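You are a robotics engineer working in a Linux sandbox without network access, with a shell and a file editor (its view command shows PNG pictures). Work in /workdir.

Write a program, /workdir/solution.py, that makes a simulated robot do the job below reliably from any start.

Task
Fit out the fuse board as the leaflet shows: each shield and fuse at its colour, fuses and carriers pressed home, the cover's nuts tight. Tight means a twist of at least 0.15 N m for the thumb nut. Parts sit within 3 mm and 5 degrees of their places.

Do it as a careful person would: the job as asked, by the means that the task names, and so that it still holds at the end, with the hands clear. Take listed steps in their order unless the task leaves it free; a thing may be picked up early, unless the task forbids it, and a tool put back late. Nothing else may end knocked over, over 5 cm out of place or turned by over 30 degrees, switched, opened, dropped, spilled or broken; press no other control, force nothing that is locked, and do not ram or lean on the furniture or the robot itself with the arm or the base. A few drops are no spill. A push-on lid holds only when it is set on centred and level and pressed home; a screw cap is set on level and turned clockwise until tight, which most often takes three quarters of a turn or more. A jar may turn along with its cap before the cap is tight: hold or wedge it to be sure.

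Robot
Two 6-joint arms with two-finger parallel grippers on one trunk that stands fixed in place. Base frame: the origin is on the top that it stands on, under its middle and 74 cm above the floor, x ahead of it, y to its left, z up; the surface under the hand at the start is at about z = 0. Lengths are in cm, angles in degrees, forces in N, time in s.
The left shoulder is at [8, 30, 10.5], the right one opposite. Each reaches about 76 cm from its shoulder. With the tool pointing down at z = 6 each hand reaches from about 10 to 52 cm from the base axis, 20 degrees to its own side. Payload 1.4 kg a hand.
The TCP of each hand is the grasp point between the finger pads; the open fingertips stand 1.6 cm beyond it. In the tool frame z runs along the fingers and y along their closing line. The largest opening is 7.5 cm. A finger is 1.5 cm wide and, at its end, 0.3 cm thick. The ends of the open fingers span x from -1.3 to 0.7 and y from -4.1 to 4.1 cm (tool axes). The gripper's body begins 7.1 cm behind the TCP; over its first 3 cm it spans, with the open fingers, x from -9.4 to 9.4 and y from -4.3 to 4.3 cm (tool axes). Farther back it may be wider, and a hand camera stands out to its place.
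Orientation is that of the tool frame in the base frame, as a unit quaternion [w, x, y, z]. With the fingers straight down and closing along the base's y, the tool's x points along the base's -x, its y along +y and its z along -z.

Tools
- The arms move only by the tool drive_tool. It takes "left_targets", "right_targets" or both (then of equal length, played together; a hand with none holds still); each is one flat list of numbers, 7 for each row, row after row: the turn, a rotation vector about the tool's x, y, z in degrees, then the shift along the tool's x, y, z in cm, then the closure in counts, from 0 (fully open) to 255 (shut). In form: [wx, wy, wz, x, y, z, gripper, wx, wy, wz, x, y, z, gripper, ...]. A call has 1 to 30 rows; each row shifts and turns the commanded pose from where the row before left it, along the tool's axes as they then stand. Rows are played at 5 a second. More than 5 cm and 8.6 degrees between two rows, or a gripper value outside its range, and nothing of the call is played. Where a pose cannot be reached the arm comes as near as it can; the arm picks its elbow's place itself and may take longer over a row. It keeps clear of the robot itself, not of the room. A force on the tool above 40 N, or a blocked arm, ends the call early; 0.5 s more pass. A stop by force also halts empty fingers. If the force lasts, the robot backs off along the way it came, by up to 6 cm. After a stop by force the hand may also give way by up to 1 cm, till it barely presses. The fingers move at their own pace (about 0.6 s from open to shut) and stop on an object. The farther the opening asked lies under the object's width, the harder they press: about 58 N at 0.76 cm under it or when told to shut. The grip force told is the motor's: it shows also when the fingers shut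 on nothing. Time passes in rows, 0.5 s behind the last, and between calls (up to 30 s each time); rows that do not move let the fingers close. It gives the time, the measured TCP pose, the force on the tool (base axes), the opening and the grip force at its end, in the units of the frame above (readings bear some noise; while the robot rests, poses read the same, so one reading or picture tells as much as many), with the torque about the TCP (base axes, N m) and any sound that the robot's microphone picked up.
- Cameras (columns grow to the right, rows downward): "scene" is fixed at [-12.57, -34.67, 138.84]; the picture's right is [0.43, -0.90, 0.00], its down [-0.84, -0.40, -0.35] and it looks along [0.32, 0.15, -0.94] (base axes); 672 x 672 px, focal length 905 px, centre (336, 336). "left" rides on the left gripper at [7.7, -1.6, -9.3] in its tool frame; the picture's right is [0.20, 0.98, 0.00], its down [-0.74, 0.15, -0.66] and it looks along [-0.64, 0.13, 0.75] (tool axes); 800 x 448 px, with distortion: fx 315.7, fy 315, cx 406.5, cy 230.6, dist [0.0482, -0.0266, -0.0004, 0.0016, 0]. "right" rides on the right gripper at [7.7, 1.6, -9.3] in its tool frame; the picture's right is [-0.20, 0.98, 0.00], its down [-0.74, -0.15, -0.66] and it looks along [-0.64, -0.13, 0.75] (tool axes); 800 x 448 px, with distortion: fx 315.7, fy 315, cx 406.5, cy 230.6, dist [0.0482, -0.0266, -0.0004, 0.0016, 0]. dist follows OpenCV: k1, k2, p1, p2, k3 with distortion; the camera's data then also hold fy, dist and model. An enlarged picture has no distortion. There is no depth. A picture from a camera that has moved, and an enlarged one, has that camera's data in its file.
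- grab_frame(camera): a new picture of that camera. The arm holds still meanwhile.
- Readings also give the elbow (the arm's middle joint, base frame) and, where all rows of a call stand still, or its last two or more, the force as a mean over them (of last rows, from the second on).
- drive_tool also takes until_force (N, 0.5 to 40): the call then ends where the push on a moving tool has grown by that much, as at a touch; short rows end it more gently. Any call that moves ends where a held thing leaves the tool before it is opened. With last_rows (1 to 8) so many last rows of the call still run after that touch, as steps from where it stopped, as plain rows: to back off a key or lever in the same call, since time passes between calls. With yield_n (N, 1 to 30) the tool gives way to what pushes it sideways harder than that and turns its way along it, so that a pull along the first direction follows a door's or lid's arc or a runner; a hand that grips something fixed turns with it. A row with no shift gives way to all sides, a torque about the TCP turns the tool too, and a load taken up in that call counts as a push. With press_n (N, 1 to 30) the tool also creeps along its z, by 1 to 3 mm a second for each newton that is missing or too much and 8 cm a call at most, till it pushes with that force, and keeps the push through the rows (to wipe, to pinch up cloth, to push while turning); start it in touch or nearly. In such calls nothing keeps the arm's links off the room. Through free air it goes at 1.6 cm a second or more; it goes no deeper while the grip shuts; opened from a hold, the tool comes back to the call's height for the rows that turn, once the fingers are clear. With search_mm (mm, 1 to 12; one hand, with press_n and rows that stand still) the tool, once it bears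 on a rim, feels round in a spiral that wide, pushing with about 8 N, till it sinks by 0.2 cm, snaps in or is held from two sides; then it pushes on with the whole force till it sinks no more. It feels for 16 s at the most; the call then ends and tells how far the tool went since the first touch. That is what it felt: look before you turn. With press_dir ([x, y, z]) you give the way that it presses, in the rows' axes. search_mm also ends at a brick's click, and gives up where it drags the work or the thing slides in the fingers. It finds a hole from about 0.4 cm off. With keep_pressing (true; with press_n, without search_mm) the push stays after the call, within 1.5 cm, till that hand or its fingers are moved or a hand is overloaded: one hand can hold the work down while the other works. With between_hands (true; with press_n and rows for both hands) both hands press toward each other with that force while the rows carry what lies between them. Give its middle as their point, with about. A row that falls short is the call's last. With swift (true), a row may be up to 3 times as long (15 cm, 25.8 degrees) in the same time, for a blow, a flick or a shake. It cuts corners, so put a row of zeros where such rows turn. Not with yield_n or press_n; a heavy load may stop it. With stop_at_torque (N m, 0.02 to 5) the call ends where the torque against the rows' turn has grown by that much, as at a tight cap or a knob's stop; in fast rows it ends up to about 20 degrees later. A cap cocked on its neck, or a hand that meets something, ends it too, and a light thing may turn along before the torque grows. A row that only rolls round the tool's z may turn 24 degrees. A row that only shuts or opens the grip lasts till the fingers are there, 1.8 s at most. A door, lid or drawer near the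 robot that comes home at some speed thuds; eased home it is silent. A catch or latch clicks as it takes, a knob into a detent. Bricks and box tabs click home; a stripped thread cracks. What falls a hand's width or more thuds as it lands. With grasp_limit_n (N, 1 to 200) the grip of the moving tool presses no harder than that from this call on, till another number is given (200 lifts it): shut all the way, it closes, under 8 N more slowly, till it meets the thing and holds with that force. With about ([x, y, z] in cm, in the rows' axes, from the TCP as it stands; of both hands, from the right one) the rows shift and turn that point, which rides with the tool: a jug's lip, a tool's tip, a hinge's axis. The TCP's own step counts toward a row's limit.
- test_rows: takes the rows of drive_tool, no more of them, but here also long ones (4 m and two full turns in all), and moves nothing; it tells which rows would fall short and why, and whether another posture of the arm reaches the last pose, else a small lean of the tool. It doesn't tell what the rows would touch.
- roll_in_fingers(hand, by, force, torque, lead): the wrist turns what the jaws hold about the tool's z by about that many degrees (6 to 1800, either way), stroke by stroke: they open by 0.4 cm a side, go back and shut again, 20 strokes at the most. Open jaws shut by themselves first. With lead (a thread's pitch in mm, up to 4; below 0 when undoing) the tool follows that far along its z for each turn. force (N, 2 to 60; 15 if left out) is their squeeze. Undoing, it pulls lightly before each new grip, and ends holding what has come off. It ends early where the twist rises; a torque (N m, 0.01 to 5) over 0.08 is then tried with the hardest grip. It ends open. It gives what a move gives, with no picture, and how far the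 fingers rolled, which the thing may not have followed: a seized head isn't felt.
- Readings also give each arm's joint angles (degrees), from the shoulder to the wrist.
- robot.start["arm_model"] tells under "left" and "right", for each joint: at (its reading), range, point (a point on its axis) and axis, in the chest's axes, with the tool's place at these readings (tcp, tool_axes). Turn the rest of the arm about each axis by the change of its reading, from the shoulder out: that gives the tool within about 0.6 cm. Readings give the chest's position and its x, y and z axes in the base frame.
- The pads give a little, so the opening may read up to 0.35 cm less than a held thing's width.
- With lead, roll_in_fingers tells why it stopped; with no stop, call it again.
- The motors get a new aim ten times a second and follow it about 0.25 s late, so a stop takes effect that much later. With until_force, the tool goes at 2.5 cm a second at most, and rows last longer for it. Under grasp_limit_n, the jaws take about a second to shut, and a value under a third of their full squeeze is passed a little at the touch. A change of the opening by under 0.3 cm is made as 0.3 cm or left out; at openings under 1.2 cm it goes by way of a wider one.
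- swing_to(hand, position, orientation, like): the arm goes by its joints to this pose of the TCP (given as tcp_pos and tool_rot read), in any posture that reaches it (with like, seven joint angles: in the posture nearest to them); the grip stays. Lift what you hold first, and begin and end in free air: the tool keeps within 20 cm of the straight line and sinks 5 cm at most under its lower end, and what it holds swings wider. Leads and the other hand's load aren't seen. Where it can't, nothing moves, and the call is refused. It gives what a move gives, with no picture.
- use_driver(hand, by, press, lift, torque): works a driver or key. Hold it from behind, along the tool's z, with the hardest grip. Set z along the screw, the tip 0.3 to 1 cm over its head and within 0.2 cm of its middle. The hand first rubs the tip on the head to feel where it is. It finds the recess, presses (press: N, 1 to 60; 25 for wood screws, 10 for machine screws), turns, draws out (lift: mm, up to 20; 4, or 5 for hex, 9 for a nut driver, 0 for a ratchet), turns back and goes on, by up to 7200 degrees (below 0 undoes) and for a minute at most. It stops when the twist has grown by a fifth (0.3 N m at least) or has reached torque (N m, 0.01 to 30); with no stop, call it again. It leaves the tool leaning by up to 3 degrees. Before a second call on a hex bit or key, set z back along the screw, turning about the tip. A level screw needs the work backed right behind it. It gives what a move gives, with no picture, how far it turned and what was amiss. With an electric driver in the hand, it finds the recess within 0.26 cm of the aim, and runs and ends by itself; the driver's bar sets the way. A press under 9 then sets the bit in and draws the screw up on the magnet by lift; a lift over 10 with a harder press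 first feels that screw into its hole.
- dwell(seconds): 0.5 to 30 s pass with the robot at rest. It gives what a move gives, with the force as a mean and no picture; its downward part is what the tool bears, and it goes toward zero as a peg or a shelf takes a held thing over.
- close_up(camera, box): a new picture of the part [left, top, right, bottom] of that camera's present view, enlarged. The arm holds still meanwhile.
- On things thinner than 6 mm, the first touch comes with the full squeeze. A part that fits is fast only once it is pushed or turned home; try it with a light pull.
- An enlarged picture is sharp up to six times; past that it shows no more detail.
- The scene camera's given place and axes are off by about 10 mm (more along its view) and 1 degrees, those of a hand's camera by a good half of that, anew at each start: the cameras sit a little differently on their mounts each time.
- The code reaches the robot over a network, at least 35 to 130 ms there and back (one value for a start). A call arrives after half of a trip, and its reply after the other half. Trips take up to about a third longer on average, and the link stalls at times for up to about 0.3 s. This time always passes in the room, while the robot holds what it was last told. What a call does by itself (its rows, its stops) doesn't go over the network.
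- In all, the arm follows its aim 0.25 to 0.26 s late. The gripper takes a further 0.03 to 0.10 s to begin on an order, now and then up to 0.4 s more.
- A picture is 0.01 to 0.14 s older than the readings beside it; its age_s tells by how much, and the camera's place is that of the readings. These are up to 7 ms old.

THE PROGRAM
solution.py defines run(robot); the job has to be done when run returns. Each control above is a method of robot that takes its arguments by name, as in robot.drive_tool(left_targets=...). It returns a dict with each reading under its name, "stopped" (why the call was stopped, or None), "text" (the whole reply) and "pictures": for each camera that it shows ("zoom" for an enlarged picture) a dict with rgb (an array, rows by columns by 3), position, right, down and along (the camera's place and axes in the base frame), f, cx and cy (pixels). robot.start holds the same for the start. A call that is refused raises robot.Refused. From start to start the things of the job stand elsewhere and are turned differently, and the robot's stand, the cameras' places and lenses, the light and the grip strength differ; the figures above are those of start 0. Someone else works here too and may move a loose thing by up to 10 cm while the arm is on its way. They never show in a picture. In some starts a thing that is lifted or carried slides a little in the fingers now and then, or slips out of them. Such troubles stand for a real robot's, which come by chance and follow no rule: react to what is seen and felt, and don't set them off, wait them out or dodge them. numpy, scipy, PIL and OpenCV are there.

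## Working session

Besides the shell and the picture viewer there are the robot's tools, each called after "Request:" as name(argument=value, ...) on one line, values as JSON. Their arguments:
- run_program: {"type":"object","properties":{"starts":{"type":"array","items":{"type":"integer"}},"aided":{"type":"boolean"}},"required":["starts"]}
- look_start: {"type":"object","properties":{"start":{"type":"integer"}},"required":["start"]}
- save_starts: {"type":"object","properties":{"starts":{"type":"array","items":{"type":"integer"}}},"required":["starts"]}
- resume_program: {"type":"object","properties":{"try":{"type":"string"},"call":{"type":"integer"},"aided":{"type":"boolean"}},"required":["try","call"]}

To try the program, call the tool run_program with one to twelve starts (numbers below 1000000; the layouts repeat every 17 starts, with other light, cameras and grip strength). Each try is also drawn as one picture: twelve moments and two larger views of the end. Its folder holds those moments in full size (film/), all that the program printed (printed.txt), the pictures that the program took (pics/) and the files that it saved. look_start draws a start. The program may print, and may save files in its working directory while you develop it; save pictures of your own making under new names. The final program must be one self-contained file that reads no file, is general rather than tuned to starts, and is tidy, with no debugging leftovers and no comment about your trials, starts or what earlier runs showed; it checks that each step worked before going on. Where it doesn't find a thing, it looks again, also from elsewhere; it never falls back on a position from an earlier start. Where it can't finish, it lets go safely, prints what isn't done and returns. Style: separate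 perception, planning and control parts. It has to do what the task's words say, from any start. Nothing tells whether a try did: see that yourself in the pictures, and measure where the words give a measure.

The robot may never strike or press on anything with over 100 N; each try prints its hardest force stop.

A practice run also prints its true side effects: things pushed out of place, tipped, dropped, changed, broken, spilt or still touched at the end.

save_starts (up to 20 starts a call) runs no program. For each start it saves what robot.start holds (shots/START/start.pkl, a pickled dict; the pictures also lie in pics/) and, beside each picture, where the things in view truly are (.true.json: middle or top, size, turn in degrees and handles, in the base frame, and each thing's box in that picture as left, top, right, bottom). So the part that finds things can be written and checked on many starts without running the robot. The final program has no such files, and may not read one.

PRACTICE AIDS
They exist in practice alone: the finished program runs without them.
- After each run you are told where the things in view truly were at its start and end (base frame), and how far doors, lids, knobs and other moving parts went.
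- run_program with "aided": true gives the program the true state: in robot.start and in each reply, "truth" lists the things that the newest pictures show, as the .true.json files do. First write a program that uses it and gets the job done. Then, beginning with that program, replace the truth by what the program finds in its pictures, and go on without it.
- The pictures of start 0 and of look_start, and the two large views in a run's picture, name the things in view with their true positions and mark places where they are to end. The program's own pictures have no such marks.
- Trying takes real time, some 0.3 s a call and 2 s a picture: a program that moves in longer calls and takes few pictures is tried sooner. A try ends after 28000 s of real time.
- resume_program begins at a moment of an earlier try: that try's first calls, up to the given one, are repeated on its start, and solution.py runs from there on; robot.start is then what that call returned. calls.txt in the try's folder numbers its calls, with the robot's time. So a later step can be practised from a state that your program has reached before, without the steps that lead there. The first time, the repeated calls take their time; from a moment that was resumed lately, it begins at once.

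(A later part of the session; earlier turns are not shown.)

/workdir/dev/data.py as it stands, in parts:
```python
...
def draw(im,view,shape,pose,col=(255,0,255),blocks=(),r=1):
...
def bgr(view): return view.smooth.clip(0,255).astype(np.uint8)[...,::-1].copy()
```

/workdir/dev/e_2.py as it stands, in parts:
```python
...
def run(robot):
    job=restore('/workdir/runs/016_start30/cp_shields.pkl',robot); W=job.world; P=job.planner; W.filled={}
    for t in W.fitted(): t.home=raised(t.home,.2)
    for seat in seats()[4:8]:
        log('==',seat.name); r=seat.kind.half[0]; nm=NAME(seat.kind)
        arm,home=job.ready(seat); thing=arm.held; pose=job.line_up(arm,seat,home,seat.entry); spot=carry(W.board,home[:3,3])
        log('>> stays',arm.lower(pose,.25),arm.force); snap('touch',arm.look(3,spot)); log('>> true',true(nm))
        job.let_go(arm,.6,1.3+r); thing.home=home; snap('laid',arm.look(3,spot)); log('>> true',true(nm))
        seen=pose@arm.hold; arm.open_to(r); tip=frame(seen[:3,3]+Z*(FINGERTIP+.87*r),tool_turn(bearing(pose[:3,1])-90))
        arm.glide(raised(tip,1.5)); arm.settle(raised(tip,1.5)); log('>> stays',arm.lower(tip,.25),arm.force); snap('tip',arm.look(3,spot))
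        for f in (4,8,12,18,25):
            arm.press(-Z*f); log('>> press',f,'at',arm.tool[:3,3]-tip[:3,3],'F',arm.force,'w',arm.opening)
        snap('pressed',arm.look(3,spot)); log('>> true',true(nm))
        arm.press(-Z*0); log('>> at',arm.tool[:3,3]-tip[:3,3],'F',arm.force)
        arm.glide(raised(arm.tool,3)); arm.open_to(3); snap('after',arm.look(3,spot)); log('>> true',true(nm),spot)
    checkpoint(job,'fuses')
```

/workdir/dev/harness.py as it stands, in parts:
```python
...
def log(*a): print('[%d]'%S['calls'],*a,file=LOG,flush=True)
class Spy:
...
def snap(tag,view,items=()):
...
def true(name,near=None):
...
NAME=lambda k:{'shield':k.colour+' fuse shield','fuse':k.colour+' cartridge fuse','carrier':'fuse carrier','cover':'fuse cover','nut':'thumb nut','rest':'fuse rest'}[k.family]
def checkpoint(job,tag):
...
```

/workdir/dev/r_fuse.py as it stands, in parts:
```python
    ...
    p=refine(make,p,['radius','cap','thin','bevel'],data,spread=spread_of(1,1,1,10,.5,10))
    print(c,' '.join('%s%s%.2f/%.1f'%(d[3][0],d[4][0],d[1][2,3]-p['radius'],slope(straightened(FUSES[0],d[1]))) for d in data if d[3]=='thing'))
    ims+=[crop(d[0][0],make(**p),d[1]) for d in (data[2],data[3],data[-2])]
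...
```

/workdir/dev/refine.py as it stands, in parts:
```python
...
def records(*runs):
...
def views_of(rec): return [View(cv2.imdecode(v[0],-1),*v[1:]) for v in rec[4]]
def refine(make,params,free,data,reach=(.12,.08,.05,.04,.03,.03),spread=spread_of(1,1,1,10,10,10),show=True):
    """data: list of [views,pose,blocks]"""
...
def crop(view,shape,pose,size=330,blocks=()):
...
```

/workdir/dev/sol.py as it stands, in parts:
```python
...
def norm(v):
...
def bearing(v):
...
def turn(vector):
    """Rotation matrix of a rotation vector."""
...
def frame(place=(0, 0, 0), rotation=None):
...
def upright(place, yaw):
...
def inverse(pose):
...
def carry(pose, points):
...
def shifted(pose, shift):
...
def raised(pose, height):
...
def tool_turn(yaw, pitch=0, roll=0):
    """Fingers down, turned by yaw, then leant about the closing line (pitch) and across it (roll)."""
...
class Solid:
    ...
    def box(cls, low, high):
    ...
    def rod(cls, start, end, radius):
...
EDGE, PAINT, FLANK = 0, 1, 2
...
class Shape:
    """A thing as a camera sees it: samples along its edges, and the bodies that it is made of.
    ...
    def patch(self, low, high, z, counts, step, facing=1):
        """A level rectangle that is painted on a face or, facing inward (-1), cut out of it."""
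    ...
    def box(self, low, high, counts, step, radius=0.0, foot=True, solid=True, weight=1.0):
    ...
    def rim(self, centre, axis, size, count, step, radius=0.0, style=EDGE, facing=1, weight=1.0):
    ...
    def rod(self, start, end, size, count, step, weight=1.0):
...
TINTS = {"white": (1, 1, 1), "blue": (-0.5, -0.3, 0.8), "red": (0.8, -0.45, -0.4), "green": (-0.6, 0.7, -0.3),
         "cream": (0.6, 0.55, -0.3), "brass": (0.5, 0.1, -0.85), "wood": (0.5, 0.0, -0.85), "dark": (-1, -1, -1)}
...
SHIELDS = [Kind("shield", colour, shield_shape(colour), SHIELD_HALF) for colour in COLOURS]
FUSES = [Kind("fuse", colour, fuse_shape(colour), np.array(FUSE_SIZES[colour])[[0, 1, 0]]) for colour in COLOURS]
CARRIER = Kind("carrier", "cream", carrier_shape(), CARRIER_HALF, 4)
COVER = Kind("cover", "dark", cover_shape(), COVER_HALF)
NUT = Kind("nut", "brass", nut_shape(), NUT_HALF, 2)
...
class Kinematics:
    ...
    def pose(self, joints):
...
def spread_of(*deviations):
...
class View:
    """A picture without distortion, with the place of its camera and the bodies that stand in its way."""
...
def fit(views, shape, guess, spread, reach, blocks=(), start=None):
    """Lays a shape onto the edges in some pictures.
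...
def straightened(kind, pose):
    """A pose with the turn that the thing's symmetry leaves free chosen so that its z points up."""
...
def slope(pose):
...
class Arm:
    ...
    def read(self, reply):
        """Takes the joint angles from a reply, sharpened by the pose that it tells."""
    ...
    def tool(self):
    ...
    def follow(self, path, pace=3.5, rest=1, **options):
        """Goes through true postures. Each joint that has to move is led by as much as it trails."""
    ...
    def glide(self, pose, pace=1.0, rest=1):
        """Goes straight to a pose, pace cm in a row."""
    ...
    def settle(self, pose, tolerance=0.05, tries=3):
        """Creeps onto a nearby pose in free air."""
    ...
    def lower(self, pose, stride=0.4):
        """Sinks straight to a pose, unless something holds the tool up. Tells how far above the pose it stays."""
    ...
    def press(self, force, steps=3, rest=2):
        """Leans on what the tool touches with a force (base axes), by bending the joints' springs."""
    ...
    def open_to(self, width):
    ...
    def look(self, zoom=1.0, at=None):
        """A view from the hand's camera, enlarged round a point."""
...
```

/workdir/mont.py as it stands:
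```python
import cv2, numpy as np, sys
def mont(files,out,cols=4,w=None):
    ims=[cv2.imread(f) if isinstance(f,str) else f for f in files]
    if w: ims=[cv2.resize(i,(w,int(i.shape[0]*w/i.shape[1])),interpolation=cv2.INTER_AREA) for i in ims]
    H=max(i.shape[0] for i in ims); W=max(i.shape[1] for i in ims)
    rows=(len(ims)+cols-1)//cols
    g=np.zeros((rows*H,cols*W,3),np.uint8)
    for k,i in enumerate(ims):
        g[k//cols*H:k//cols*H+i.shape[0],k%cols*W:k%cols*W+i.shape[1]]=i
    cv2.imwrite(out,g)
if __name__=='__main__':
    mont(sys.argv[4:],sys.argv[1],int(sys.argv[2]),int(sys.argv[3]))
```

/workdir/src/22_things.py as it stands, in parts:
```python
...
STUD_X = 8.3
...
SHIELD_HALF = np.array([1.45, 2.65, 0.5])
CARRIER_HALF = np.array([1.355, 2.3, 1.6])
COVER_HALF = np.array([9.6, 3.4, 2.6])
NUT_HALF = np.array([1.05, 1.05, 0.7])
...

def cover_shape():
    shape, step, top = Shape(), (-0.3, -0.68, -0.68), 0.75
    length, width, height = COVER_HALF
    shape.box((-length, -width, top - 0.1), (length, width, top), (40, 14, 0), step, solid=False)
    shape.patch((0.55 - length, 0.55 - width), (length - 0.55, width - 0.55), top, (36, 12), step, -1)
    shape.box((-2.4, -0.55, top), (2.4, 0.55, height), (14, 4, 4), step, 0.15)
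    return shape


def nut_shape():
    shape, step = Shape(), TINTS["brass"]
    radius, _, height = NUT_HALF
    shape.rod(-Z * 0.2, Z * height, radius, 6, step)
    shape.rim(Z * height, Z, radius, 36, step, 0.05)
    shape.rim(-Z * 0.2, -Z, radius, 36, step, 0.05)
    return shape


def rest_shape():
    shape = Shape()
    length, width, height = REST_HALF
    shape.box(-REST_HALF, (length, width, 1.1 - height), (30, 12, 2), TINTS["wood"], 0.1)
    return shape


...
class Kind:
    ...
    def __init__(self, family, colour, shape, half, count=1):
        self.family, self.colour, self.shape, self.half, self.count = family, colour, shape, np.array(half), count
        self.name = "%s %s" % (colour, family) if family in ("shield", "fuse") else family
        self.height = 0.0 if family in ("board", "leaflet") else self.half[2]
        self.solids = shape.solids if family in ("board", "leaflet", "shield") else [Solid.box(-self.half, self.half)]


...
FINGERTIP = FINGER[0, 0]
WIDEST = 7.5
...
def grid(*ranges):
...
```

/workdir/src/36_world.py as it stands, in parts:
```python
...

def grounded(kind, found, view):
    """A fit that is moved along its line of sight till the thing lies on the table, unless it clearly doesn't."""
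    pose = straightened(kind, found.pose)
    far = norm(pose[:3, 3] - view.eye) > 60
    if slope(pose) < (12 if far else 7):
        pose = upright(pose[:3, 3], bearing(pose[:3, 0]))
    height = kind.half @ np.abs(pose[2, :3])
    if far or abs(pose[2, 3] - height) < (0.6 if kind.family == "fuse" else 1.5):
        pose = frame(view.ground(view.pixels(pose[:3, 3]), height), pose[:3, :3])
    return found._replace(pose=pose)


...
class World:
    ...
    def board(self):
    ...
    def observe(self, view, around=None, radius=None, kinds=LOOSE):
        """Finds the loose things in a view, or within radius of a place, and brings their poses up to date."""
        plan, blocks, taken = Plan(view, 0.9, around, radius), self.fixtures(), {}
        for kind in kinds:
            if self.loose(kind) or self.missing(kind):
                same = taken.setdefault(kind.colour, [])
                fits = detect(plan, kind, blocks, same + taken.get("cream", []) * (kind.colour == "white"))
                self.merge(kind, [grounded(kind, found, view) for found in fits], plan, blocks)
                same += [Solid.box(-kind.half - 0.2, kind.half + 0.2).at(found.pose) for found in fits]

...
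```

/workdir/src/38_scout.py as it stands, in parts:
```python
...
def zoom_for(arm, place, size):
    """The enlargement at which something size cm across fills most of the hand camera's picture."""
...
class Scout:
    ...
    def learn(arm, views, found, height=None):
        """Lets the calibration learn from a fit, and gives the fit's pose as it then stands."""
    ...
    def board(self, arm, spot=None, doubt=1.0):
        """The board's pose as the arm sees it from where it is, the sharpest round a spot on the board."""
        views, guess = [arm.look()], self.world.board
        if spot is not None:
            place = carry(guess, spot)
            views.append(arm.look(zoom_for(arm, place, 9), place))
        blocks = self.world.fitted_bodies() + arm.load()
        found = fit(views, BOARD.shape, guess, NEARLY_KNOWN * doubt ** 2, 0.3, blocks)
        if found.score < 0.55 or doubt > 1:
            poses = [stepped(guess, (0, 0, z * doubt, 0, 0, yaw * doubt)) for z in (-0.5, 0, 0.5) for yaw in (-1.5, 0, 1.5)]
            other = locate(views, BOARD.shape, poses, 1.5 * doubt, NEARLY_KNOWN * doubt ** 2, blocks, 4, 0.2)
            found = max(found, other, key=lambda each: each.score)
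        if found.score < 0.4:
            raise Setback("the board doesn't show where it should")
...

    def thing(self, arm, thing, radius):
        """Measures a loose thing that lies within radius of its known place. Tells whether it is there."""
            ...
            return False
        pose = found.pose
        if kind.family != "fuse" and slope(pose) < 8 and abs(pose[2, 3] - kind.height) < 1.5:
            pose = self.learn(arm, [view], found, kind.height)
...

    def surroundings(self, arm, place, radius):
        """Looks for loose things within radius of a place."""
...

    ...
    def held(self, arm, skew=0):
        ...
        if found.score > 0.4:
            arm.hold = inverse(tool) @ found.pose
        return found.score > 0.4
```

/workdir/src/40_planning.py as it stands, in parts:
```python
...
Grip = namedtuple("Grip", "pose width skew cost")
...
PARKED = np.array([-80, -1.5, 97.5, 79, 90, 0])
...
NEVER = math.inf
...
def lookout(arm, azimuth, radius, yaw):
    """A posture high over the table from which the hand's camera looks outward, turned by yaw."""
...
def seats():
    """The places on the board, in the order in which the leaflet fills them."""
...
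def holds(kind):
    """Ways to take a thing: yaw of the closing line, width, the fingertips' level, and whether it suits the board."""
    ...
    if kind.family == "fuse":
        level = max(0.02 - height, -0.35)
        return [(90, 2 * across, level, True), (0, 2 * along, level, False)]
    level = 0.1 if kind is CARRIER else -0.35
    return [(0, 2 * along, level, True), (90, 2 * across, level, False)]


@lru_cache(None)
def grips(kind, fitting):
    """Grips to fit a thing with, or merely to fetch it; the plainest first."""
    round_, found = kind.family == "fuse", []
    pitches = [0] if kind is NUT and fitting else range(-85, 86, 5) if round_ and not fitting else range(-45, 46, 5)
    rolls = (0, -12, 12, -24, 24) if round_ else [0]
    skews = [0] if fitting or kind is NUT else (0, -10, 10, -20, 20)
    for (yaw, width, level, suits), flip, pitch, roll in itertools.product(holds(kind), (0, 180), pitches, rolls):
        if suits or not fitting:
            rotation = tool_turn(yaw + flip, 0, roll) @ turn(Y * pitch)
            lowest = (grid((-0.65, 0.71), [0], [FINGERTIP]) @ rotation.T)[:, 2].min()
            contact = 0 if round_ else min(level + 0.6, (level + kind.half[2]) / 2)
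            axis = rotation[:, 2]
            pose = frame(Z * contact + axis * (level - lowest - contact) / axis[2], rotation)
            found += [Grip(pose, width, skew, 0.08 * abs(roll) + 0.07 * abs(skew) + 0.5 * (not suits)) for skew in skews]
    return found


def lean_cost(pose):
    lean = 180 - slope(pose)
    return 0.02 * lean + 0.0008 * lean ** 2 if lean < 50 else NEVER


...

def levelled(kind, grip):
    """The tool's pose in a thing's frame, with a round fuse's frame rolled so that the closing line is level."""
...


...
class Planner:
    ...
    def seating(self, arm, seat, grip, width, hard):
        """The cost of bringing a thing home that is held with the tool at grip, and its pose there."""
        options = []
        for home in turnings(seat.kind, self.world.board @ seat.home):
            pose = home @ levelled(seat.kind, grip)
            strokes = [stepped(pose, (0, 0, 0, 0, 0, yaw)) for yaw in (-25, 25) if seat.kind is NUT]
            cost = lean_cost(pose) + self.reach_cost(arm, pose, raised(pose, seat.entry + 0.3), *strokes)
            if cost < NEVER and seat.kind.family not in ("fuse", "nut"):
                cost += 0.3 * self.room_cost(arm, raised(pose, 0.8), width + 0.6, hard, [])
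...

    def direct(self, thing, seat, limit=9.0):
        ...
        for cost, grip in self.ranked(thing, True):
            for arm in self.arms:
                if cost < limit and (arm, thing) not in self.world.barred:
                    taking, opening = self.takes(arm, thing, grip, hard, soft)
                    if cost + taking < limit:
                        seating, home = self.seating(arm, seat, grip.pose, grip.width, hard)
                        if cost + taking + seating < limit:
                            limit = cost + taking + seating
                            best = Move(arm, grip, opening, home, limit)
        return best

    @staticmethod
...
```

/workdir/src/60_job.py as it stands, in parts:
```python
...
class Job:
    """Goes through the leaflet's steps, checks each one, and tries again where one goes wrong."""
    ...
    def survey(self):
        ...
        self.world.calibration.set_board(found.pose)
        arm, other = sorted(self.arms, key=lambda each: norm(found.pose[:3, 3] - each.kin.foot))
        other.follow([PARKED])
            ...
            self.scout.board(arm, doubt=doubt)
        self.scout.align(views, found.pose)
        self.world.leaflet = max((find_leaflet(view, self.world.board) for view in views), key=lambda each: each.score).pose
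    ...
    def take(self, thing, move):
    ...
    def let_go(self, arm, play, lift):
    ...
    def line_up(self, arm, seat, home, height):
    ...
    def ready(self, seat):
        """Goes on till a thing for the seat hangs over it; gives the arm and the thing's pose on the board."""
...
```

View /workdir/v/a.png

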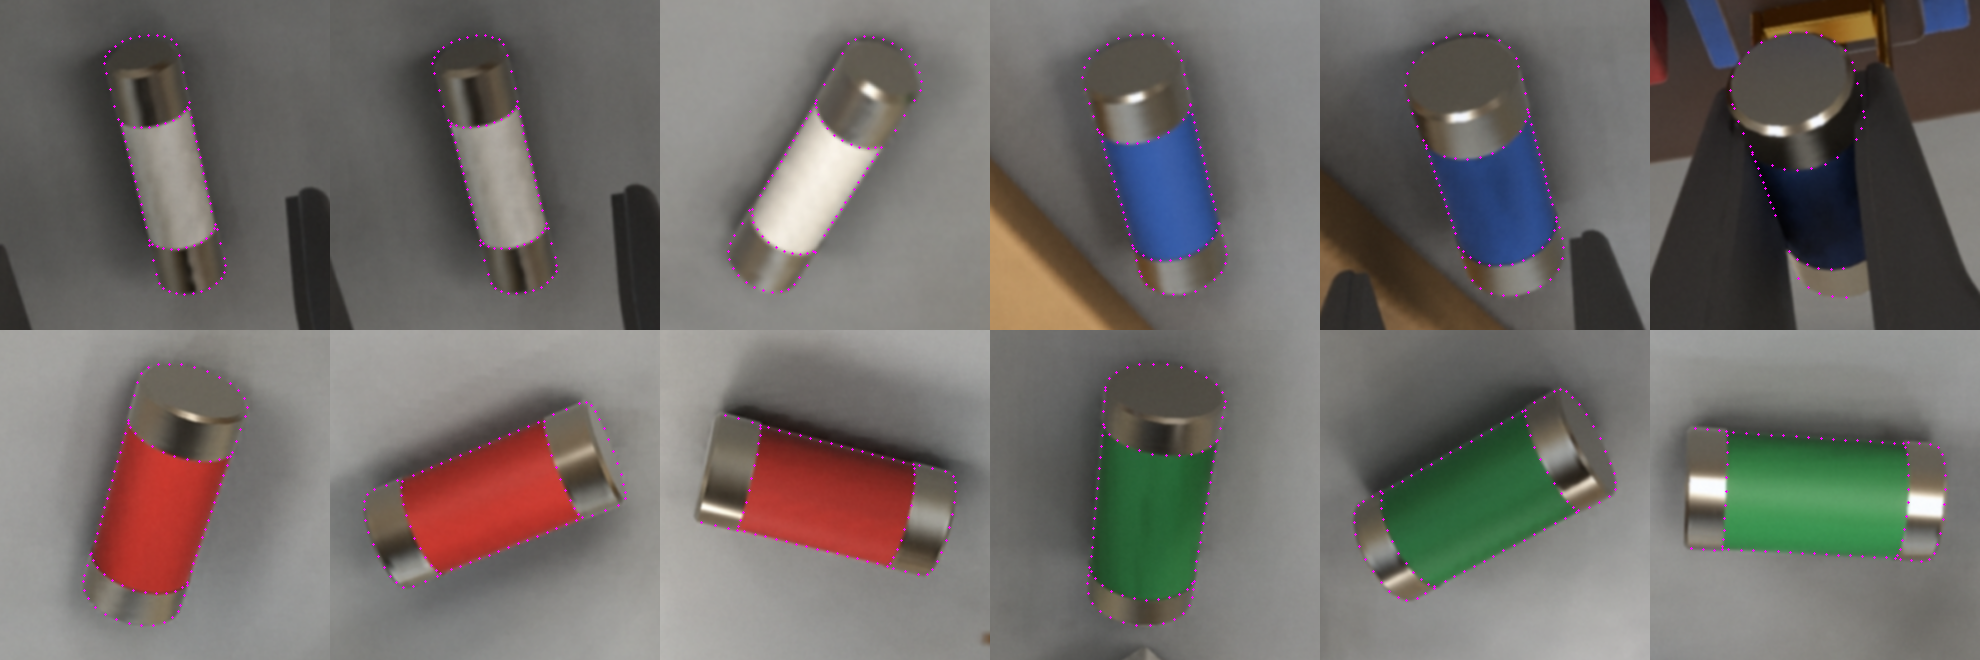

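```bash
cd /workdir/dev; cat > r_gamma.py <<'E'
from refine import *
R=[r for r in records('019*','020*') if r[0]=='thing' and r[5].score>.7 and r[2]=='right' or r[3]=='red fuse']
for gamma in (1,1.5,2.2):
    print('gamma',gamma)
    for kind in FUSES+SHIELDS[:2]+[CARRIER]:
        out=[]
        for r in R:
            if r[3]==kind.name:
                v=r[4][0]; im=cv2.imdecode(v[0],-1).astype(np.float32); m=np.median(im); im=m*(im/m)**gamma/gamma; V=View(im,*v[1:])
                f=fit([V],kind.shape,r[5].pose,spread_of(1,1,1,10,.5,10),.06,r[6]); out.append('%.2f/%.1f'%(f.pose[2,3]-kind.height,slope(straightened(kind,f.pose))))
        print('  ',kind.name,' '.join(out))
E
python3 r_gamma.py
```

```text
gamma 1
   white fuse 0.41/5.8 0.04/4.5 0.33/5.3 0.37/5.8 0.08/8.0 0.21/7.6 0.15/3.8 0.01/3.4 0.17/6.9
   blue fuse 0.03/1.1 -0.12/1.6 0.10/1.5 0.01/1.5
   red fuse -0.26/1.0 -0.34/0.6 -0.37/0.6 -0.35/1.3 -0.37/0.3 0.00/5.0
   green fuse -0.33/0.3 -0.30/0.2 -0.33/0.2 -0.22/1.0 -0.32/0.3 -0.29/0.1
   white shield 0.07/0.5 0.05/0.4 0.07/0.5 0.04/0.2 -0.01/0.7 0.16/0.9
   blue shield 0.16/0.2 -0.05/0.3 -0.01/0.1 -0.03/0.4 -0.05/0.4 0.01/0.1
   carrier 0.30/2.0 0.12/0.8
gamma 1.5
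   white fuse 0.34/5.6 0.01/4.5 0.28/5.2 0.31/5.6 0.02/7.7 0.16/7.3 0.11/3.8 -0.03/3.4 0.09/6.7
   blue fuse 0.02/1.1 -0.11/1.8 0.10/1.5 0.01/1.5
   red fuse -0.18/1.7 -0.28/1.3 -0.32/1.3 -0.29/2.2 -0.39/0.5 0.12/6.4
   green fuse -0.26/0.7 -0.25/0.0 -0.25/0.3 -0.21/0.9 -0.29/0.0 -0.23/0.7
   white shield 0.05/0.4 0.04/0.5 0.06/0.4 0.03/0.2 -0.02/0.6 0.15/0.8
   blue shield 0.17/0.3 -0.05/0.3 0.00/0.1 -0.00/0.3 -0.05/0.4 0.01/0.1
   carrier 0.30/2.0 0.12/0.8
gamma 2.2
   white fuse 0.28/5.5 -0.06/4.4 0.22/5.0 0.23/5.3 -0.08/7.2 0.05/6.5 0.05/3.7 -0.07/3.3 -0.04/6.0
   blue fuse -0.00/1.2 -0.09/2.1 0.10/1.5 0.01/1.7
   red fuse -0.11/2.5 -0.17/2.5 -0.28/2.0 -0.27/2.8 -0.37/0.0 0.21/7.4
   green fuse -0.20/1.0 -0.19/0.3 -0.20/0.5 -0.19/0.8 -0.25/0.5 -0.16/1.2
   white shield 0.03/0.4 0.04/0.6 0.05/0.4 0.02/0.3 -0.03/0.5 0.14/0.6
   blue shield 0.18/0.5 -0.04/0.3 0.01/0.3 0.03/0.3 -0.03/0.5 -0.00/0.3
   carrier 0.29/2.0 0.11/0.9
```

```bash
cd /workdir/dev; cat > r_look.py <<'E'
from refine import *
R=[r for r in records('020*') if r[0]=='thing']
n=[crop(views_of(r)[0],NUT.shape,r[5].pose,300) for r in R if r[3]=='nut']
c=[crop(views_of(r)[0],CARRIER.shape,r[5].pose,300) for r in R if r[3]=='carrier']
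k=[cv2.resize(draw(bgr(views_of(r)[0]),views_of(r)[0],COVER.shape,r[5].pose),(600,336)) for r in R if r[3]=='cover']
mont([n[i] for i in(1,3,8,11)]+c[:2],'/tmp/1.png',6); mont(k[:3],'/tmp/2.png',3); cv2.imwrite('/workdir/v/a.png',np.vstack([cv2.imread('/tmp/1.png'),cv2.imread('/tmp/2.png')]))
E
python3 r_look.py
```

```text
(no output)
```

View /workdir/v/a.png

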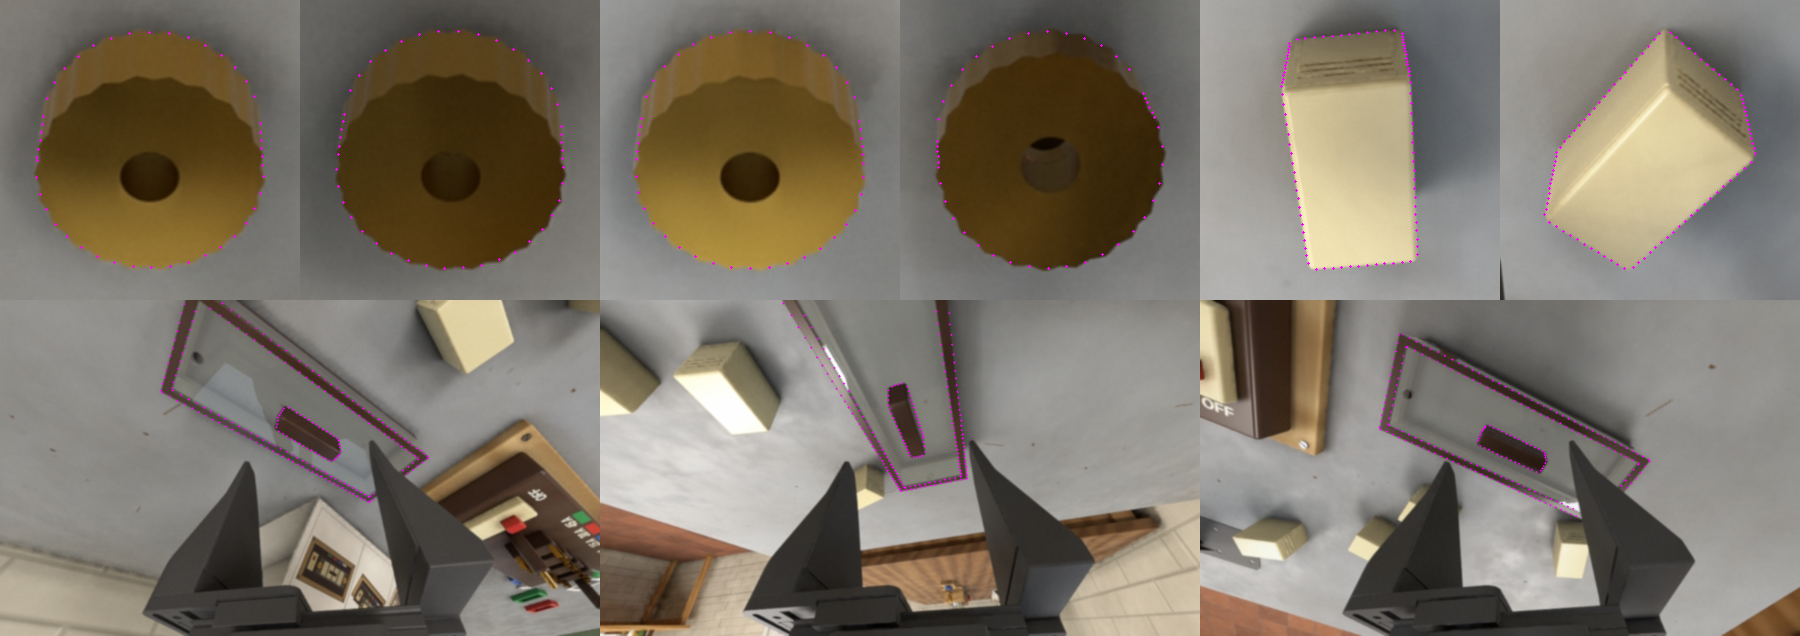

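```bash
cd /workdir/dev; cat > r_parts.py <<'E'
from refine import *
def nut(radius,top,bottom,hole):
    shape, step = Shape(), TINTS["brass"]
    shape.rod(Z * bottom, Z * top, radius, 6, step)
    shape.rim(Z * top, Z, radius, 36, step, 0.02)
    shape.rim(Z * bottom, -Z, radius, 36, step, 0.02)
    shape.rim(Z * top, Z, hole, 20, TINTS["dark"], style=PAINT)
    return shape
def carrier(w,l,h,r):
    shape=Shape(); half=np.array([w,l,h]); shape.box(-half,half,(12,20,14),TINTS['cream'],r); return shape
def cover(length,width,top,thick,bx,by,hl,hw,height,hb,hr,hx,hole,hz):
    shape, step = Shape(), (-0.3, -0.68, -0.68)
    shape.box((-length, -width, top - thick), (length, width, top), (40, 14, 0), step, solid=False)
    shape.patch((bx - length, by - width), (length - bx, width - by), top, (36, 12), step, -1)
    shape.box((-hl, -hw, hb), (hl, hw, height), (14, 4, 4), step, hr)
    for x in(-hx,hx): shape.rim(np.array([x,0,hz]),Z,hole,12,TINTS['dark'],style=PAINT)
    return shape
R=[r for r in records(*sys.argv[1:]) if r[0] in('thing','held')]; ims=[]
for name,make,p,free in(('nut',nut,dict(radius=1.03,top=.7,bottom=-.2,hole=.27),['bottom','hole']),('carrier',carrier,dict(w=1.355,l=2.3,h=1.6,r=.08),['w','h','r']),
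   ('cover',cover,dict(length=9.6,width=3.4,top=.75,thick=.1,bx=.55,by=.55,hl=2.4,hw=.55,height=2.6,hb=.75,hr=.15,hx=8.3,hole=.3,hz=.7),['width','top','thick','bx','by','hl','hw','hb','hr','hx','hole','hz'])):
    data=[[views_of(r),r[5].pose,r[6],r[0],r[2]] for r in R if r[3]==name and r[5].score>.6]
    p=refine(make,p,free,data,reach=(.15,.1,.08,.06,.05,.05),spread=spread_of(1,1,1,10,10,10 if name!='nut' else .1))
    print(name,' '.join('%s%.2f/%.1f'%(d[4][0],d[1][2,3],slope(d[1])) for d in data if d[3]=='thing'))
E
python3 r_parts.py '020*'
```

```text
{'bottom': -0.142, 'hole': 0.267} score 0.93 rms 0.55
nut l1.60/1.7 l0.69/1.5 l0.83/1.7 l0.93/1.2 l0.75/0.2 l1.33/1.1 l1.30/2.0 l0.93/2.3 l0.95/1.5 l0.95/1.3 l0.75/1.4 l1.13/2.3
{'w': 1.36, 'h': 1.576, 'r': 0.073} score 0.86 rms 0.13
carrier r1.88/1.1 r1.73/0.6 r1.59/0.4
{'width': 3.421, 'top': 0.751, 'thick': -0.013, 'bx': 0.599, 'by': 0.548, 'hl': 2.465, 'hw': 0.581, 'hb': 0.816, 'hr': 0.21, 'hx': 8.242, 'hole': 0.32, 'hz': 0.748} score 0.88 rms 0.33
cover r2.61/0.2 r2.59/1.1 r2.66/0.5
```

```bash
cd /workdir; python3 - <<'E'
p='/workdir/src/22_things.py'; s=open(p).read()
a=s.index("def cover_shape"); b=s.index("def rest_shape")
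s=s[:a]+'''def cover_shape():
    """The cover is clear; its dark frame, its handle and its holes show."""
    shape, step, top = Shape(), (-0.3, -0.68, -0.68), 0.75
    length, width, height = COVER_HALF
    shape.patch((-length, -width), (length, width), top, (40, 14), step)
    shape.patch((0.6 - length, 0.55 - width), (length - 0.6, width - 0.55), top, (36, 12), step, -1)
    shape.box((-2.46, -0.58, top + 0.05), (2.46, 0.58, height), (14, 4, 4), step, 0.2)
    for x in (-STUD_X, STUD_X):
        shape.rim(np.array([x, 0, top]), Z, 0.32, 12, TINTS["dark"], style=PAINT, weight=0.5)
    return shape


def nut_shape():
    shape, step = Shape(), TINTS["brass"]
    radius, _, height = NUT_HALF
    shape.rod(-Z * 0.16, Z * height, radius, 6, step)
    shape.rim(Z * height, Z, radius, 36, step, 0.02)
    shape.rim(-Z * 0.16, -Z, radius, 36, step, 0.02)
    shape.rim(Z * height, Z, 0.27, 20, TINTS["dark"], style=PAINT)
    return shape


'''+s[b:]
s=s.replace("COVER_HALF = np.array([9.6, 3.4, 2.6])","COVER_HALF = np.array([9.6, 3.42, 2.6])").replace("CARRIER_HALF = np.array([1.355, 2.3, 1.6])","CARRIER_HALF = np.array([1.36, 2.3, 1.59])")
open(p,'w').write(s)

p='/workdir/src/40_planning.py'; s=open(p).read()
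s=s.replace("""        level = max(0.02 - height, -0.35)
        return [(90, 2 * across, level, True), (0, 2 * along, level, False)]
""","""        return [(0, 2 * along, -0.2, True), (90, 2 * across, max(0.02 - height, -0.35), False)]
""")
a=s.index("@lru_cache(None)\ndef grips"); b=s.index("def lean_cost")
s=s[:a]+'''@lru_cache(None)
def grips(kind, fitting):
    """Grips to fit a thing with, or merely to fetch it."""
    found = []
    for yaw, width, level, suits in holds(kind):
        waist = kind.family == "fuse" and not suits
        pitches = range(-85, 86, 5) if waist else [0] if kind is NUT and fitting else range(-45, 46, 5)
        rolls = (0, -12, 12, -24, 24) if waist else [0]
        skews = [0] if fitting or kind is NUT else (0, -10, 10, -20, 20)
        for flip, pitch, roll in itertools.product((0, 180), pitches, rolls) if suits or not fitting else []:
            rotation = tool_turn(yaw + flip, 0, roll) @ turn(Y * pitch)
            lowest = (grid((-0.65, 0.71), [0], [FINGERTIP]) @ rotation.T)[:, 2].min()
            contact = 0 if kind.family == "fuse" else min(level + 0.6, (level + kind.half[2]) / 2)
            axis = rotation[:, 2]
            pose = frame(Z * contact + axis * (level - lowest - contact) / axis[2], rotation)
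            found += [Grip(pose, width, skew, 0.08 * abs(roll) + 0.07 * abs(skew) + 0.5 * (not suits)) for skew in skews]
    return found


'''+s[b:]
a=s.index("def levelled"); b=s.index("@lru_cache(None)\ndef skin")
s=s[:a]+'''def by_the_ends(grip):
    return abs(grip[1, 1]) > 0.7


def levelled(kind, grip):
    """The tool's pose in a thing's frame; a round fuse's frame is rolled so that the tool stands over it."""
    if kind.family != "fuse":
        return grip
    if by_the_ends(grip):
        roll = math.degrees(math.atan2(grip[0, 2], -grip[2, 2]))
    else:
        roll = math.degrees(math.atan(grip[2, 1] / grip[0, 1]))
    return frame(rotation=turn(Y * roll)) @ grip


def turnings(kind, pose):
    """The poses in which a thing looks the same as in the given one."""
    rolls = range(-30, 31, 10) if kind.family == "fuse" else [0]
    return [pose @ frame(rotation=turn(Z * yaw) @ turn(Y * roll))
            for yaw in range(0, 360, 10 if kind is NUT else 180) for roll in rolls]


'''+s[b:]
s=s.replace("""        options = []
        for home in turnings(seat.kind, self.world.board @ seat.home):
            pose = home @ levelled(seat.kind, grip)
""","""        options = []
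        if seat.kind.family in ("shield", "fuse", "carrier") and not by_the_ends(grip):
            return NEVER, None
        for home in turnings(seat.kind, self.world.board @ seat.home):
            pose = home @ levelled(seat.kind, grip)
""")
open(p,'w').write(s)

p='/workdir/src/38_scout.py'; s=open(p).read()
s=s.replace("""        views, guess = [arm.look()], self.world.board
""","""        guess = self.world.board
        views = [arm.look(zoom_for(arm, guess[:3, 3], 26), guess[:3, 3])]
""")
a=s.index("        pose = found.pose\n        if kind.family != \"fuse\""); b=s.index("    def surroundings")
s=s[:a]+'''        if kind.depth_doubt == 0 and slope(found.pose) < 8 and abs(found.pose[2, 3] - kind.height) < 1.5:
            found = found._replace(pose=self.learn(arm, [view], found, kind.height))
        thing.take(grounded(kind, found, view, kind.depth_doubt))
        return True

'''+s[b:]
s=s.replace("""            arm.hold = inverse(tool) @ found.pose
""","""            level = inverse(guess)
            eye, place = carry(level, [view.eye, found.pose[:3, 3]])
            along = np.clip(place[2], -kind.depth_doubt, kind.depth_doubt) / max(eye[2] - place[2], 3)
            arm.hold = inverse(tool) @ shifted(found.pose, (found.pose[:3, 3] - view.eye) * along)
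""")
open(p,'w').write(s)
p='/workdir/src/22_things.py'; s=open(p).read()
s=s.replace("""        self.solids = shape.solids if""","""        self.depth_doubt = 0.6 if family in ("fuse", "nut") else 0    # the height of small things can't be told so well
        self.solids = shape.solids if""")
open(p,'w').write(s)
p='/workdir/src/36_world.py'; s=open(p).read()
s=s.replace('''def grounded(kind, found, view):
    """A fit that is moved along its line of sight till the thing lies on the table, unless it clearly doesn't."""
    pose = straightened(kind, found.pose)
    far = norm(pose[:3, 3] - view.eye) > 60
    if slope(pose) < (12 if far else 7):
        pose = upright(pose[:3, 3], bearing(pose[:3, 0]))
    height = kind.half @ np.abs(pose[2, :3])
    if far or abs(pose[2, 3] - height) < (0.6 if kind.family == "fuse" else 1.5):
''','''def grounded(kind, found, view, doubt):
    """A fit that is moved along its line of sight onto the table, if its height may be that far off."""
    pose = straightened(kind, found.pose)
    if slope(pose) < (10 if kind.family == "fuse" else 6):
        pose = upright(pose[:3, 3], bearing(pose[:3, 0]))
    height = kind.half @ np.abs(pose[2, :3])
    if abs(pose[2, 3] - height) < doubt:
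''')
s=s.replace("[grounded(kind, found, view) for found in fits]","[grounded(kind, found, view, 0.035 * view.eye[2]) for found in fits]")
open(p,'w').write(s)
p='/workdir/src/60_job.py'; s=open(p).read()
a=s.index("        arm, other = sorted"); b=s.index("        self.scout.align")
s=s[:a]+'''        for arm in self.arms:
            arm.follow([PARKED])
            arm.open_to(WIDEST)
        for arm in sorted(self.arms, key=lambda each: norm(found.pose[:3, 3] - each.kin.foot)):
            towards = self.world.board[:3, 3] - arm.kin.foot
            for aside, yaw, doubt in ((0, 0, 4), (-20, 40, 1.5), (20, -40, 1.5)):
                arm.follow([lookout(arm, bearing(towards) + aside, np.clip(norm(towards) - 8, 18, 25), yaw)], rest=2)
                self.scout.board(arm, doubt=doubt)
            arm.follow([PARKED])
'''+s[b:]
open(p,'w').write(s)
E
cat > dev/e_4.py <<'E'
from harness import *
def run(robot):
    job=Job(Spy(robot)); job.survey(); W=job.world; P=job.planner; checkpoint(job,'survey')
    for seat in seats()[:8]:
        log('==',seat.name); r=seat.kind.half[0]; nm=NAME(seat.kind)
        arm,home=job.ready(seat); thing=arm.held; pose=job.line_up(arm,seat,home,seat.entry); spot=carry(W.board,home[:3,3])
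        if seat.kind.family=='shield':
            log('>> stays',arm.lower(raised(pose,-.1),.6),arm.force); job.let_go(arm,.8,3.5); thing.home=home; W.filled[seat.name]=thing; checkpoint(job,seat.name.replace(' ','')); continue
        seen=pose@arm.hold
        log('>> stays',arm.lower(pose,.25),arm.force); snap('touch',arm.look(3,spot)); log('>> true',true(nm))
        job.let_go(arm,.6,1.3+r); thing.home=home; snap('laid',arm.look(3,spot)); log('>> true',true(nm))
        arm.open_to(0); tip=frame(seen[:3,3]+Z*r-pose[:3,2]*FINGERTIP,pose[:3,:3])
        arm.glide(raised(tip,1.5)); arm.settle(raised(tip,1.5)); log('>> stays',arm.lower(tip,.25),arm.force); snap('tip',arm.look(3,spot))
        for f in (4,8,12,18,25):
            arm.press(-Z*f); log('>> press',f,'at',arm.tool[:3,3]-tip[:3,3],'F',arm.force,'w',arm.opening)
        snap('pressed',arm.look(3,spot))
        arm.press(-Z*0); log('>> at',arm.tool[:3,3]-tip[:3,3],'F',arm.force)
        arm.glide(raised(arm.tool,3)); arm.open_to(4); snap('after',arm.look(3,spot)); log('>> true',true(nm),spot); W.filled[seat.name]=thing
    checkpoint(job,'fuses')
E
python3 build.py e_4; python3 lint.py
```

```text
(no output)
```

Request:
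run_program(starts=[30], aided=true)

```text
start 30: the program ran to its end; ended at 614 s after 522 calls; force stops 0; side effects: none; picture: runs/021_start30/film.png
truly, at the start (base frame, cm): white fuse shield middle [34.3, -2.3, 0.5], turned 114.0 degrees; blue fuse shield middle [38.8, -13.6, 0.5], turned -92.0 degrees; red fuse shield middle [44.2, 5.6, 0.5], turned -83.0 degrees; green fuse shield middle [43.0, -3.3, 0.5], turned 97.0 degrees; fuse cover middle [34.9, -62.8, 2.6], turned -91.0 degrees; white cartridge fuse middle [41.7, -8.2, 0.3], turned 40.0 degrees; blue cartridge fuse middle [11.5, -7.9, 0.5], turned 126.0 degrees; red cartridge fuse middle [21.2, 8.4, 0.6], turned 73.0 degrees; green cartridge fuse middle [31.4, -8.0, 0.8], turned -23.0 degrees; fuse carrier middle [12.4, -43.4, 1.6], turned -162.0 degrees; fuse carrier middle [17.8, -54.8, 1.6], turned -13.0 degrees; fuse carrier middle [24.3, -58.7, 1.6], turned -12.0 degrees; fuse carrier middle [26.5, -73.0, 1.6], turned 113.0 degrees; thumb nut middle [33.1, 22.3, 0.7], turned 140.0 degrees; thumb nut middle [18.4, 13.0, 0.7], turned 28.0 degrees; fuse board leaflet middle [58.6, -38.3, 13.3], turned -107.0 degrees
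truly, at the end (base frame, cm): white fuse shield middle [32.5, -24.9, 4.7], turned -91.0 degrees; blue fuse shield middle [32.4, -28.3, 4.7], turned 90.0 degrees; red fuse shield middle [32.5, -31.6, 4.7], turned -90.0 degrees; green fuse shield middle [32.5, -35.1, 4.7], turned -90.0 degrees; fuse cover middle [34.9, -62.8, 2.6], turned -91.0 degrees; white cartridge fuse middle [32.5, -24.9, 6.5], turned -90.0 degrees; blue cartridge fuse middle [42.2, -23.9, 0.5], turned -20.0 degrees; red cartridge fuse middle [32.4, -28.6, 6.5], turned 6.0 degrees; green cartridge fuse middle [32.6, -35.1, 7.3], turned 89.0 degrees; fuse carrier middle [12.4, -43.4, 1.6], turned -162.0 degrees; fuse carrier middle [17.8, -54.8, 1.6], turned -13.0 degrees; fuse carrier middle [24.3, -58.7, 1.6], turned -12.0 degrees; fuse carrier middle [26.5, -73.0, 1.6], turned 113.0 degrees; thumb nut middle [33.1, 22.3, 0.7], turned 140.0 degrees; thumb nut middle [18.4, 13.0, 0.7], turned 28.0 degrees; fuse board leaflet middle [58.6, -38.3, 13.3], turned -107.0 degrees
```

```bash
cd /workdir; grep -E ">>|==|!!|\.\. |choose" runs/021_start30/log.txt | cut -c1-120; head -7 runs/021_start30/log.txt | cut -c1-160; python3 mont.py v/a.png 5 400 $(ls runs/021_start30/dbg/* | grep -E "touch|laid|tip|pressed|after")
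```

```text
[56] == white shield
[56]    choose white shield [33.84 -1.73  0.5 ] right cost 0.1 open 6.9 skew 0 lean 0 direct
[90] >> stays 0.217620317094946 [ 1.5 -0.3  3.3]
[92] == blue shield
[92]    choose blue shield [ 38.45 -12.89   0.5 ] right cost 0.1 open 6.9 skew 0 lean 0 direct
[137] >> stays 0.15396144867302652 [ 0.9 -0.2  4. ]
[139] == red shield
[139]    choose red shield [44.32  6.93  0.5 ] right cost 2.3 open 6.9 skew 0 lean 25 direct
[177] >> stays 0.12156663059261685 [0.3 0.  2.9]
[179] == green shield
[179]    choose green shield [42.89 -2.78  0.5 ] right cost 0.4 open 6.9 skew 0 lean 5 direct
[220] >> stays 2.9860930921991713 [ 1.1 -0.7  7.1]
[222] == white fuse
[222]    choose white fuse [41.74 -7.72  0.32] right cost 0.1 open 3.9 skew 0 lean 0 direct
[257] >> stays 0.7832389977534735 [ 0.3 -0.3  3.6]
[258] >> true [([32.5, -24.8, 7.2], -97.0, [0.6, 2.3, 0.6])]
[261] >> true [([32.5, -24.9, 7.0], -90.0, [0.6, 2.3, 0.6])]
[272] >> stays 0.5558601019364495 [ 0.6 -0.1  2.5]
[274] >> press 4 at [ 0.09 -0.04  0.42] F [0.84 0.53 6.25] w 0.0
[275] >> press 8 at [ 0.1  -0.07  0.22] F [0.21 0.52 8.14] w 0.0
[276] >> press 12 at [ 0.1  -0.06  0.02] F [ 0.74  0.72 10.19] w 0.0
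[277] >> press 18 at [ 0.09 -0.06 -0.03] F [ 0.47  0.52 16.05] w 0.0
[278] >> press 25 at [ 0.07 -0.04 -0.12] F [ 0.06  0.74 23.62] w 0.0
[280] >> at [-0.03  0.07  0.14] F [1.2  0.37 2.15]
[283] >> true [([32.5, -24.9, 6.5], -90.0, [0.6, 2.3, 0.6])] [ 32.32 -24.19   6.37]
[283] == blue fuse
[283]    choose blue fuse [11.07 -7.55  0.52] right cost 4.8 open 1.6 skew 0 lean 35 relay
[324]    choose blue fuse [ 23.77 -10.45   0.61] right cost 0.0 open 4.2 skew 0 lean 1 direct
[328]    choose blue fuse [ 24.03 -10.36   0.52] right cost 0.0 open 4.2 skew 0 lean 0 direct
[361] >> stays 0.5018040209513117 [ 1.6 -1.   9.9]
[362] >> true [([32.6, -28.1, 7.4], -84.0, [1.0, 2.6, 1.0])]
[365] >> true [([42.2, -23.9, 0.5], -20.0, [1.0, 2.6, 1.0])]
[376] >> stays -0.10728988984784138 [0.1 0.2 0.5]
[378] >> press 4 at [-0.12 -0.13 -0.67] F [ 0.71 -0.22  0.74] w 0.0
[379] >> press 8 at [-0.15 -0.27 -1.14] F [ 1.28 -0.01  3.72] w 0.0
[380] >> press 12 at [-0.15 -0.28 -1.17] F [-0.77 -0.16  5.66] w 0.0
[381] >> press 18 at [-0.13 -0.35 -1.22] F [-0.85 -0.15 11.92] w 0.0
[382] >> press 25 at [-0.14 -0.31 -1.26] F [-0.43 -0.31 18.64] w 0.0
[384] >> at [-0.22 -0.01 -0.86] F [ 0.2   0.27 -1.73]
[387] >> true [([42.2, -23.9, 0.5], -20.0, [1.0, 2.6, 1.0])] [ 32.36 -27.59   6.57]
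[387] == red fuse
[387]    choose red fuse [20.62  8.9   0.64] right cost 0.1 open 4.5 skew 0 lean 0 direct
[432] >> stays 0.5494705894538576 [0.7 0.1 4.9]
[433] >> true [([32.5, -31.5, 7.6], -90.0, [1.3, 2.9, 1.2])]
[436] >> true [([32.4, -28.6, 6.5], 6.0, [1.3, 2.9, 1.2])]
[447] >> stays 0.013137674525099285 [-0.7  0.3  0.5]
[449] >> press 4 at [-0.2  -0.09 -0.65] F [-0.14 -0.05  0.24] w 0.0
[450] >> press 8 at [-0.35 -0.25 -1.17] F [0.39 0.07 1.31] w 0.0
[451] >> press 12 at [-0.38 -0.25 -1.3 ] F [0.5  0.46 4.54] w 0.0
[452] >> press 18 at [-0.38 -0.27 -1.41] F [-0.31  0.72  9.35] w 0.0
[453] >> press 25 at [-0.39 -0.25 -1.48] F [ 0.24  0.05 16.77] w 0.0
[455] >> at [-0.26  0.11 -0.69] F [ 0.24 -0.04 -1.57]
[458] >> true [([32.4, -28.6, 6.5], 6.0, [1.3, 2.9, 1.2])] [ 32.4  -30.98   6.68]
[458] == green fuse
[458]    choose green fuse [31.48 -7.11  0.84] right cost 0.0 open 5.1 skew 0 lean 0 direct
[498] >> stays 1.528000325538672 [-0.1  0.   2.1]
[499] >> true [([32.7, -35.1, 8.4], 89.0, [1.7, 3.5, 1.6])]
[502] >> true [([32.7, -35.1, 7.8], 89.0, [1.7, 3.5, 1.6])]
[511] >> stays 0.7901760404902074 [-0.3  1.5  4.3]
[513] >> press 4 at [-0.12  0.04  0.64] F [-1.53  0.61  6.76] w 0.0
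[514] >> press 8 at [-0.3   0.09  0.21] F [-0.66  0.19  8.57] w 0.0
[515] >> press 12 at [-0.3   0.09  0.17] F [-0.1   0.61 12.75] w 0.0
[516] >> press 18 at [-0.31  0.15  0.11] F [-0.6   0.46 18.2 ] w 0.0
[517] >> press 25 at [-0.46  0.15 -0.16] F [-0.21  0.15 23.3 ] w 0.0
[519] >> at [-0.32 -0.03  0.29] F [-0.9   0.96  2.81]
[522] >> true [([32.6, -35.1, 7.3], 89.0, [1.7, 3.5, 1.6])] [ 32.51 -34.35   6.88]
[44]    board r 0.70 [ 31.87 -30.74  -0.51] slope 2.8 yaw -88.1 off [-0.   -0.01  0.04  0.01 -0.05  0.03] B [ 32.87 -29.38 -88.18]
[46]    board r 0.89 [ 32.69 -29.44   0.02] slope 0.3 yaw -88.1 off [ 0.02 -0.03  0.02 -0.13 -0.14  0.05] B [ 32.58 -29.41 -89.13]
[48]    board r 0.83 [ 32.5  -29.24   0.02] slope 0.5 yaw -89.0 off [-0.05 -0.04  0.04 -0.2   0.27  0.1 ] B [ 32.4  -29.5  -89.39]
[51]    board l 0.76 [ 33.7  -30.04   1.11] slope 1.6 yaw -87.9 off [-0.01 -0.01  0.02  0.01 -0.    0.03] B [ 32.4  -29.39 -88.99]
[53]    board l 0.82 [ 32.3  -29.52   0.31] slope 0.2 yaw -88.6 off [-0.05 -0.05  0.05  0.01  0.13  0.26] B [ 32.38 -29.21 -88.62]
[55]    board l 0.78 [ 32.5  -29.44  -0.56] slope 0.5 yaw -88.6 off [ 0.07  0.02 -0.17 -0.25  0.02 -0.04] B [ 32.36 -29.42 -89.3 ]
[56]    observe 7.1s rest [16.6, -6.7, 1.2] 0.97; cover [35.1, -62.2, 2.6] 0.86; carrier [63.2, 49.6, 1.6] 0.69; white shield [33.8, -1.7, 0.5] 0.96; blue shiel
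```

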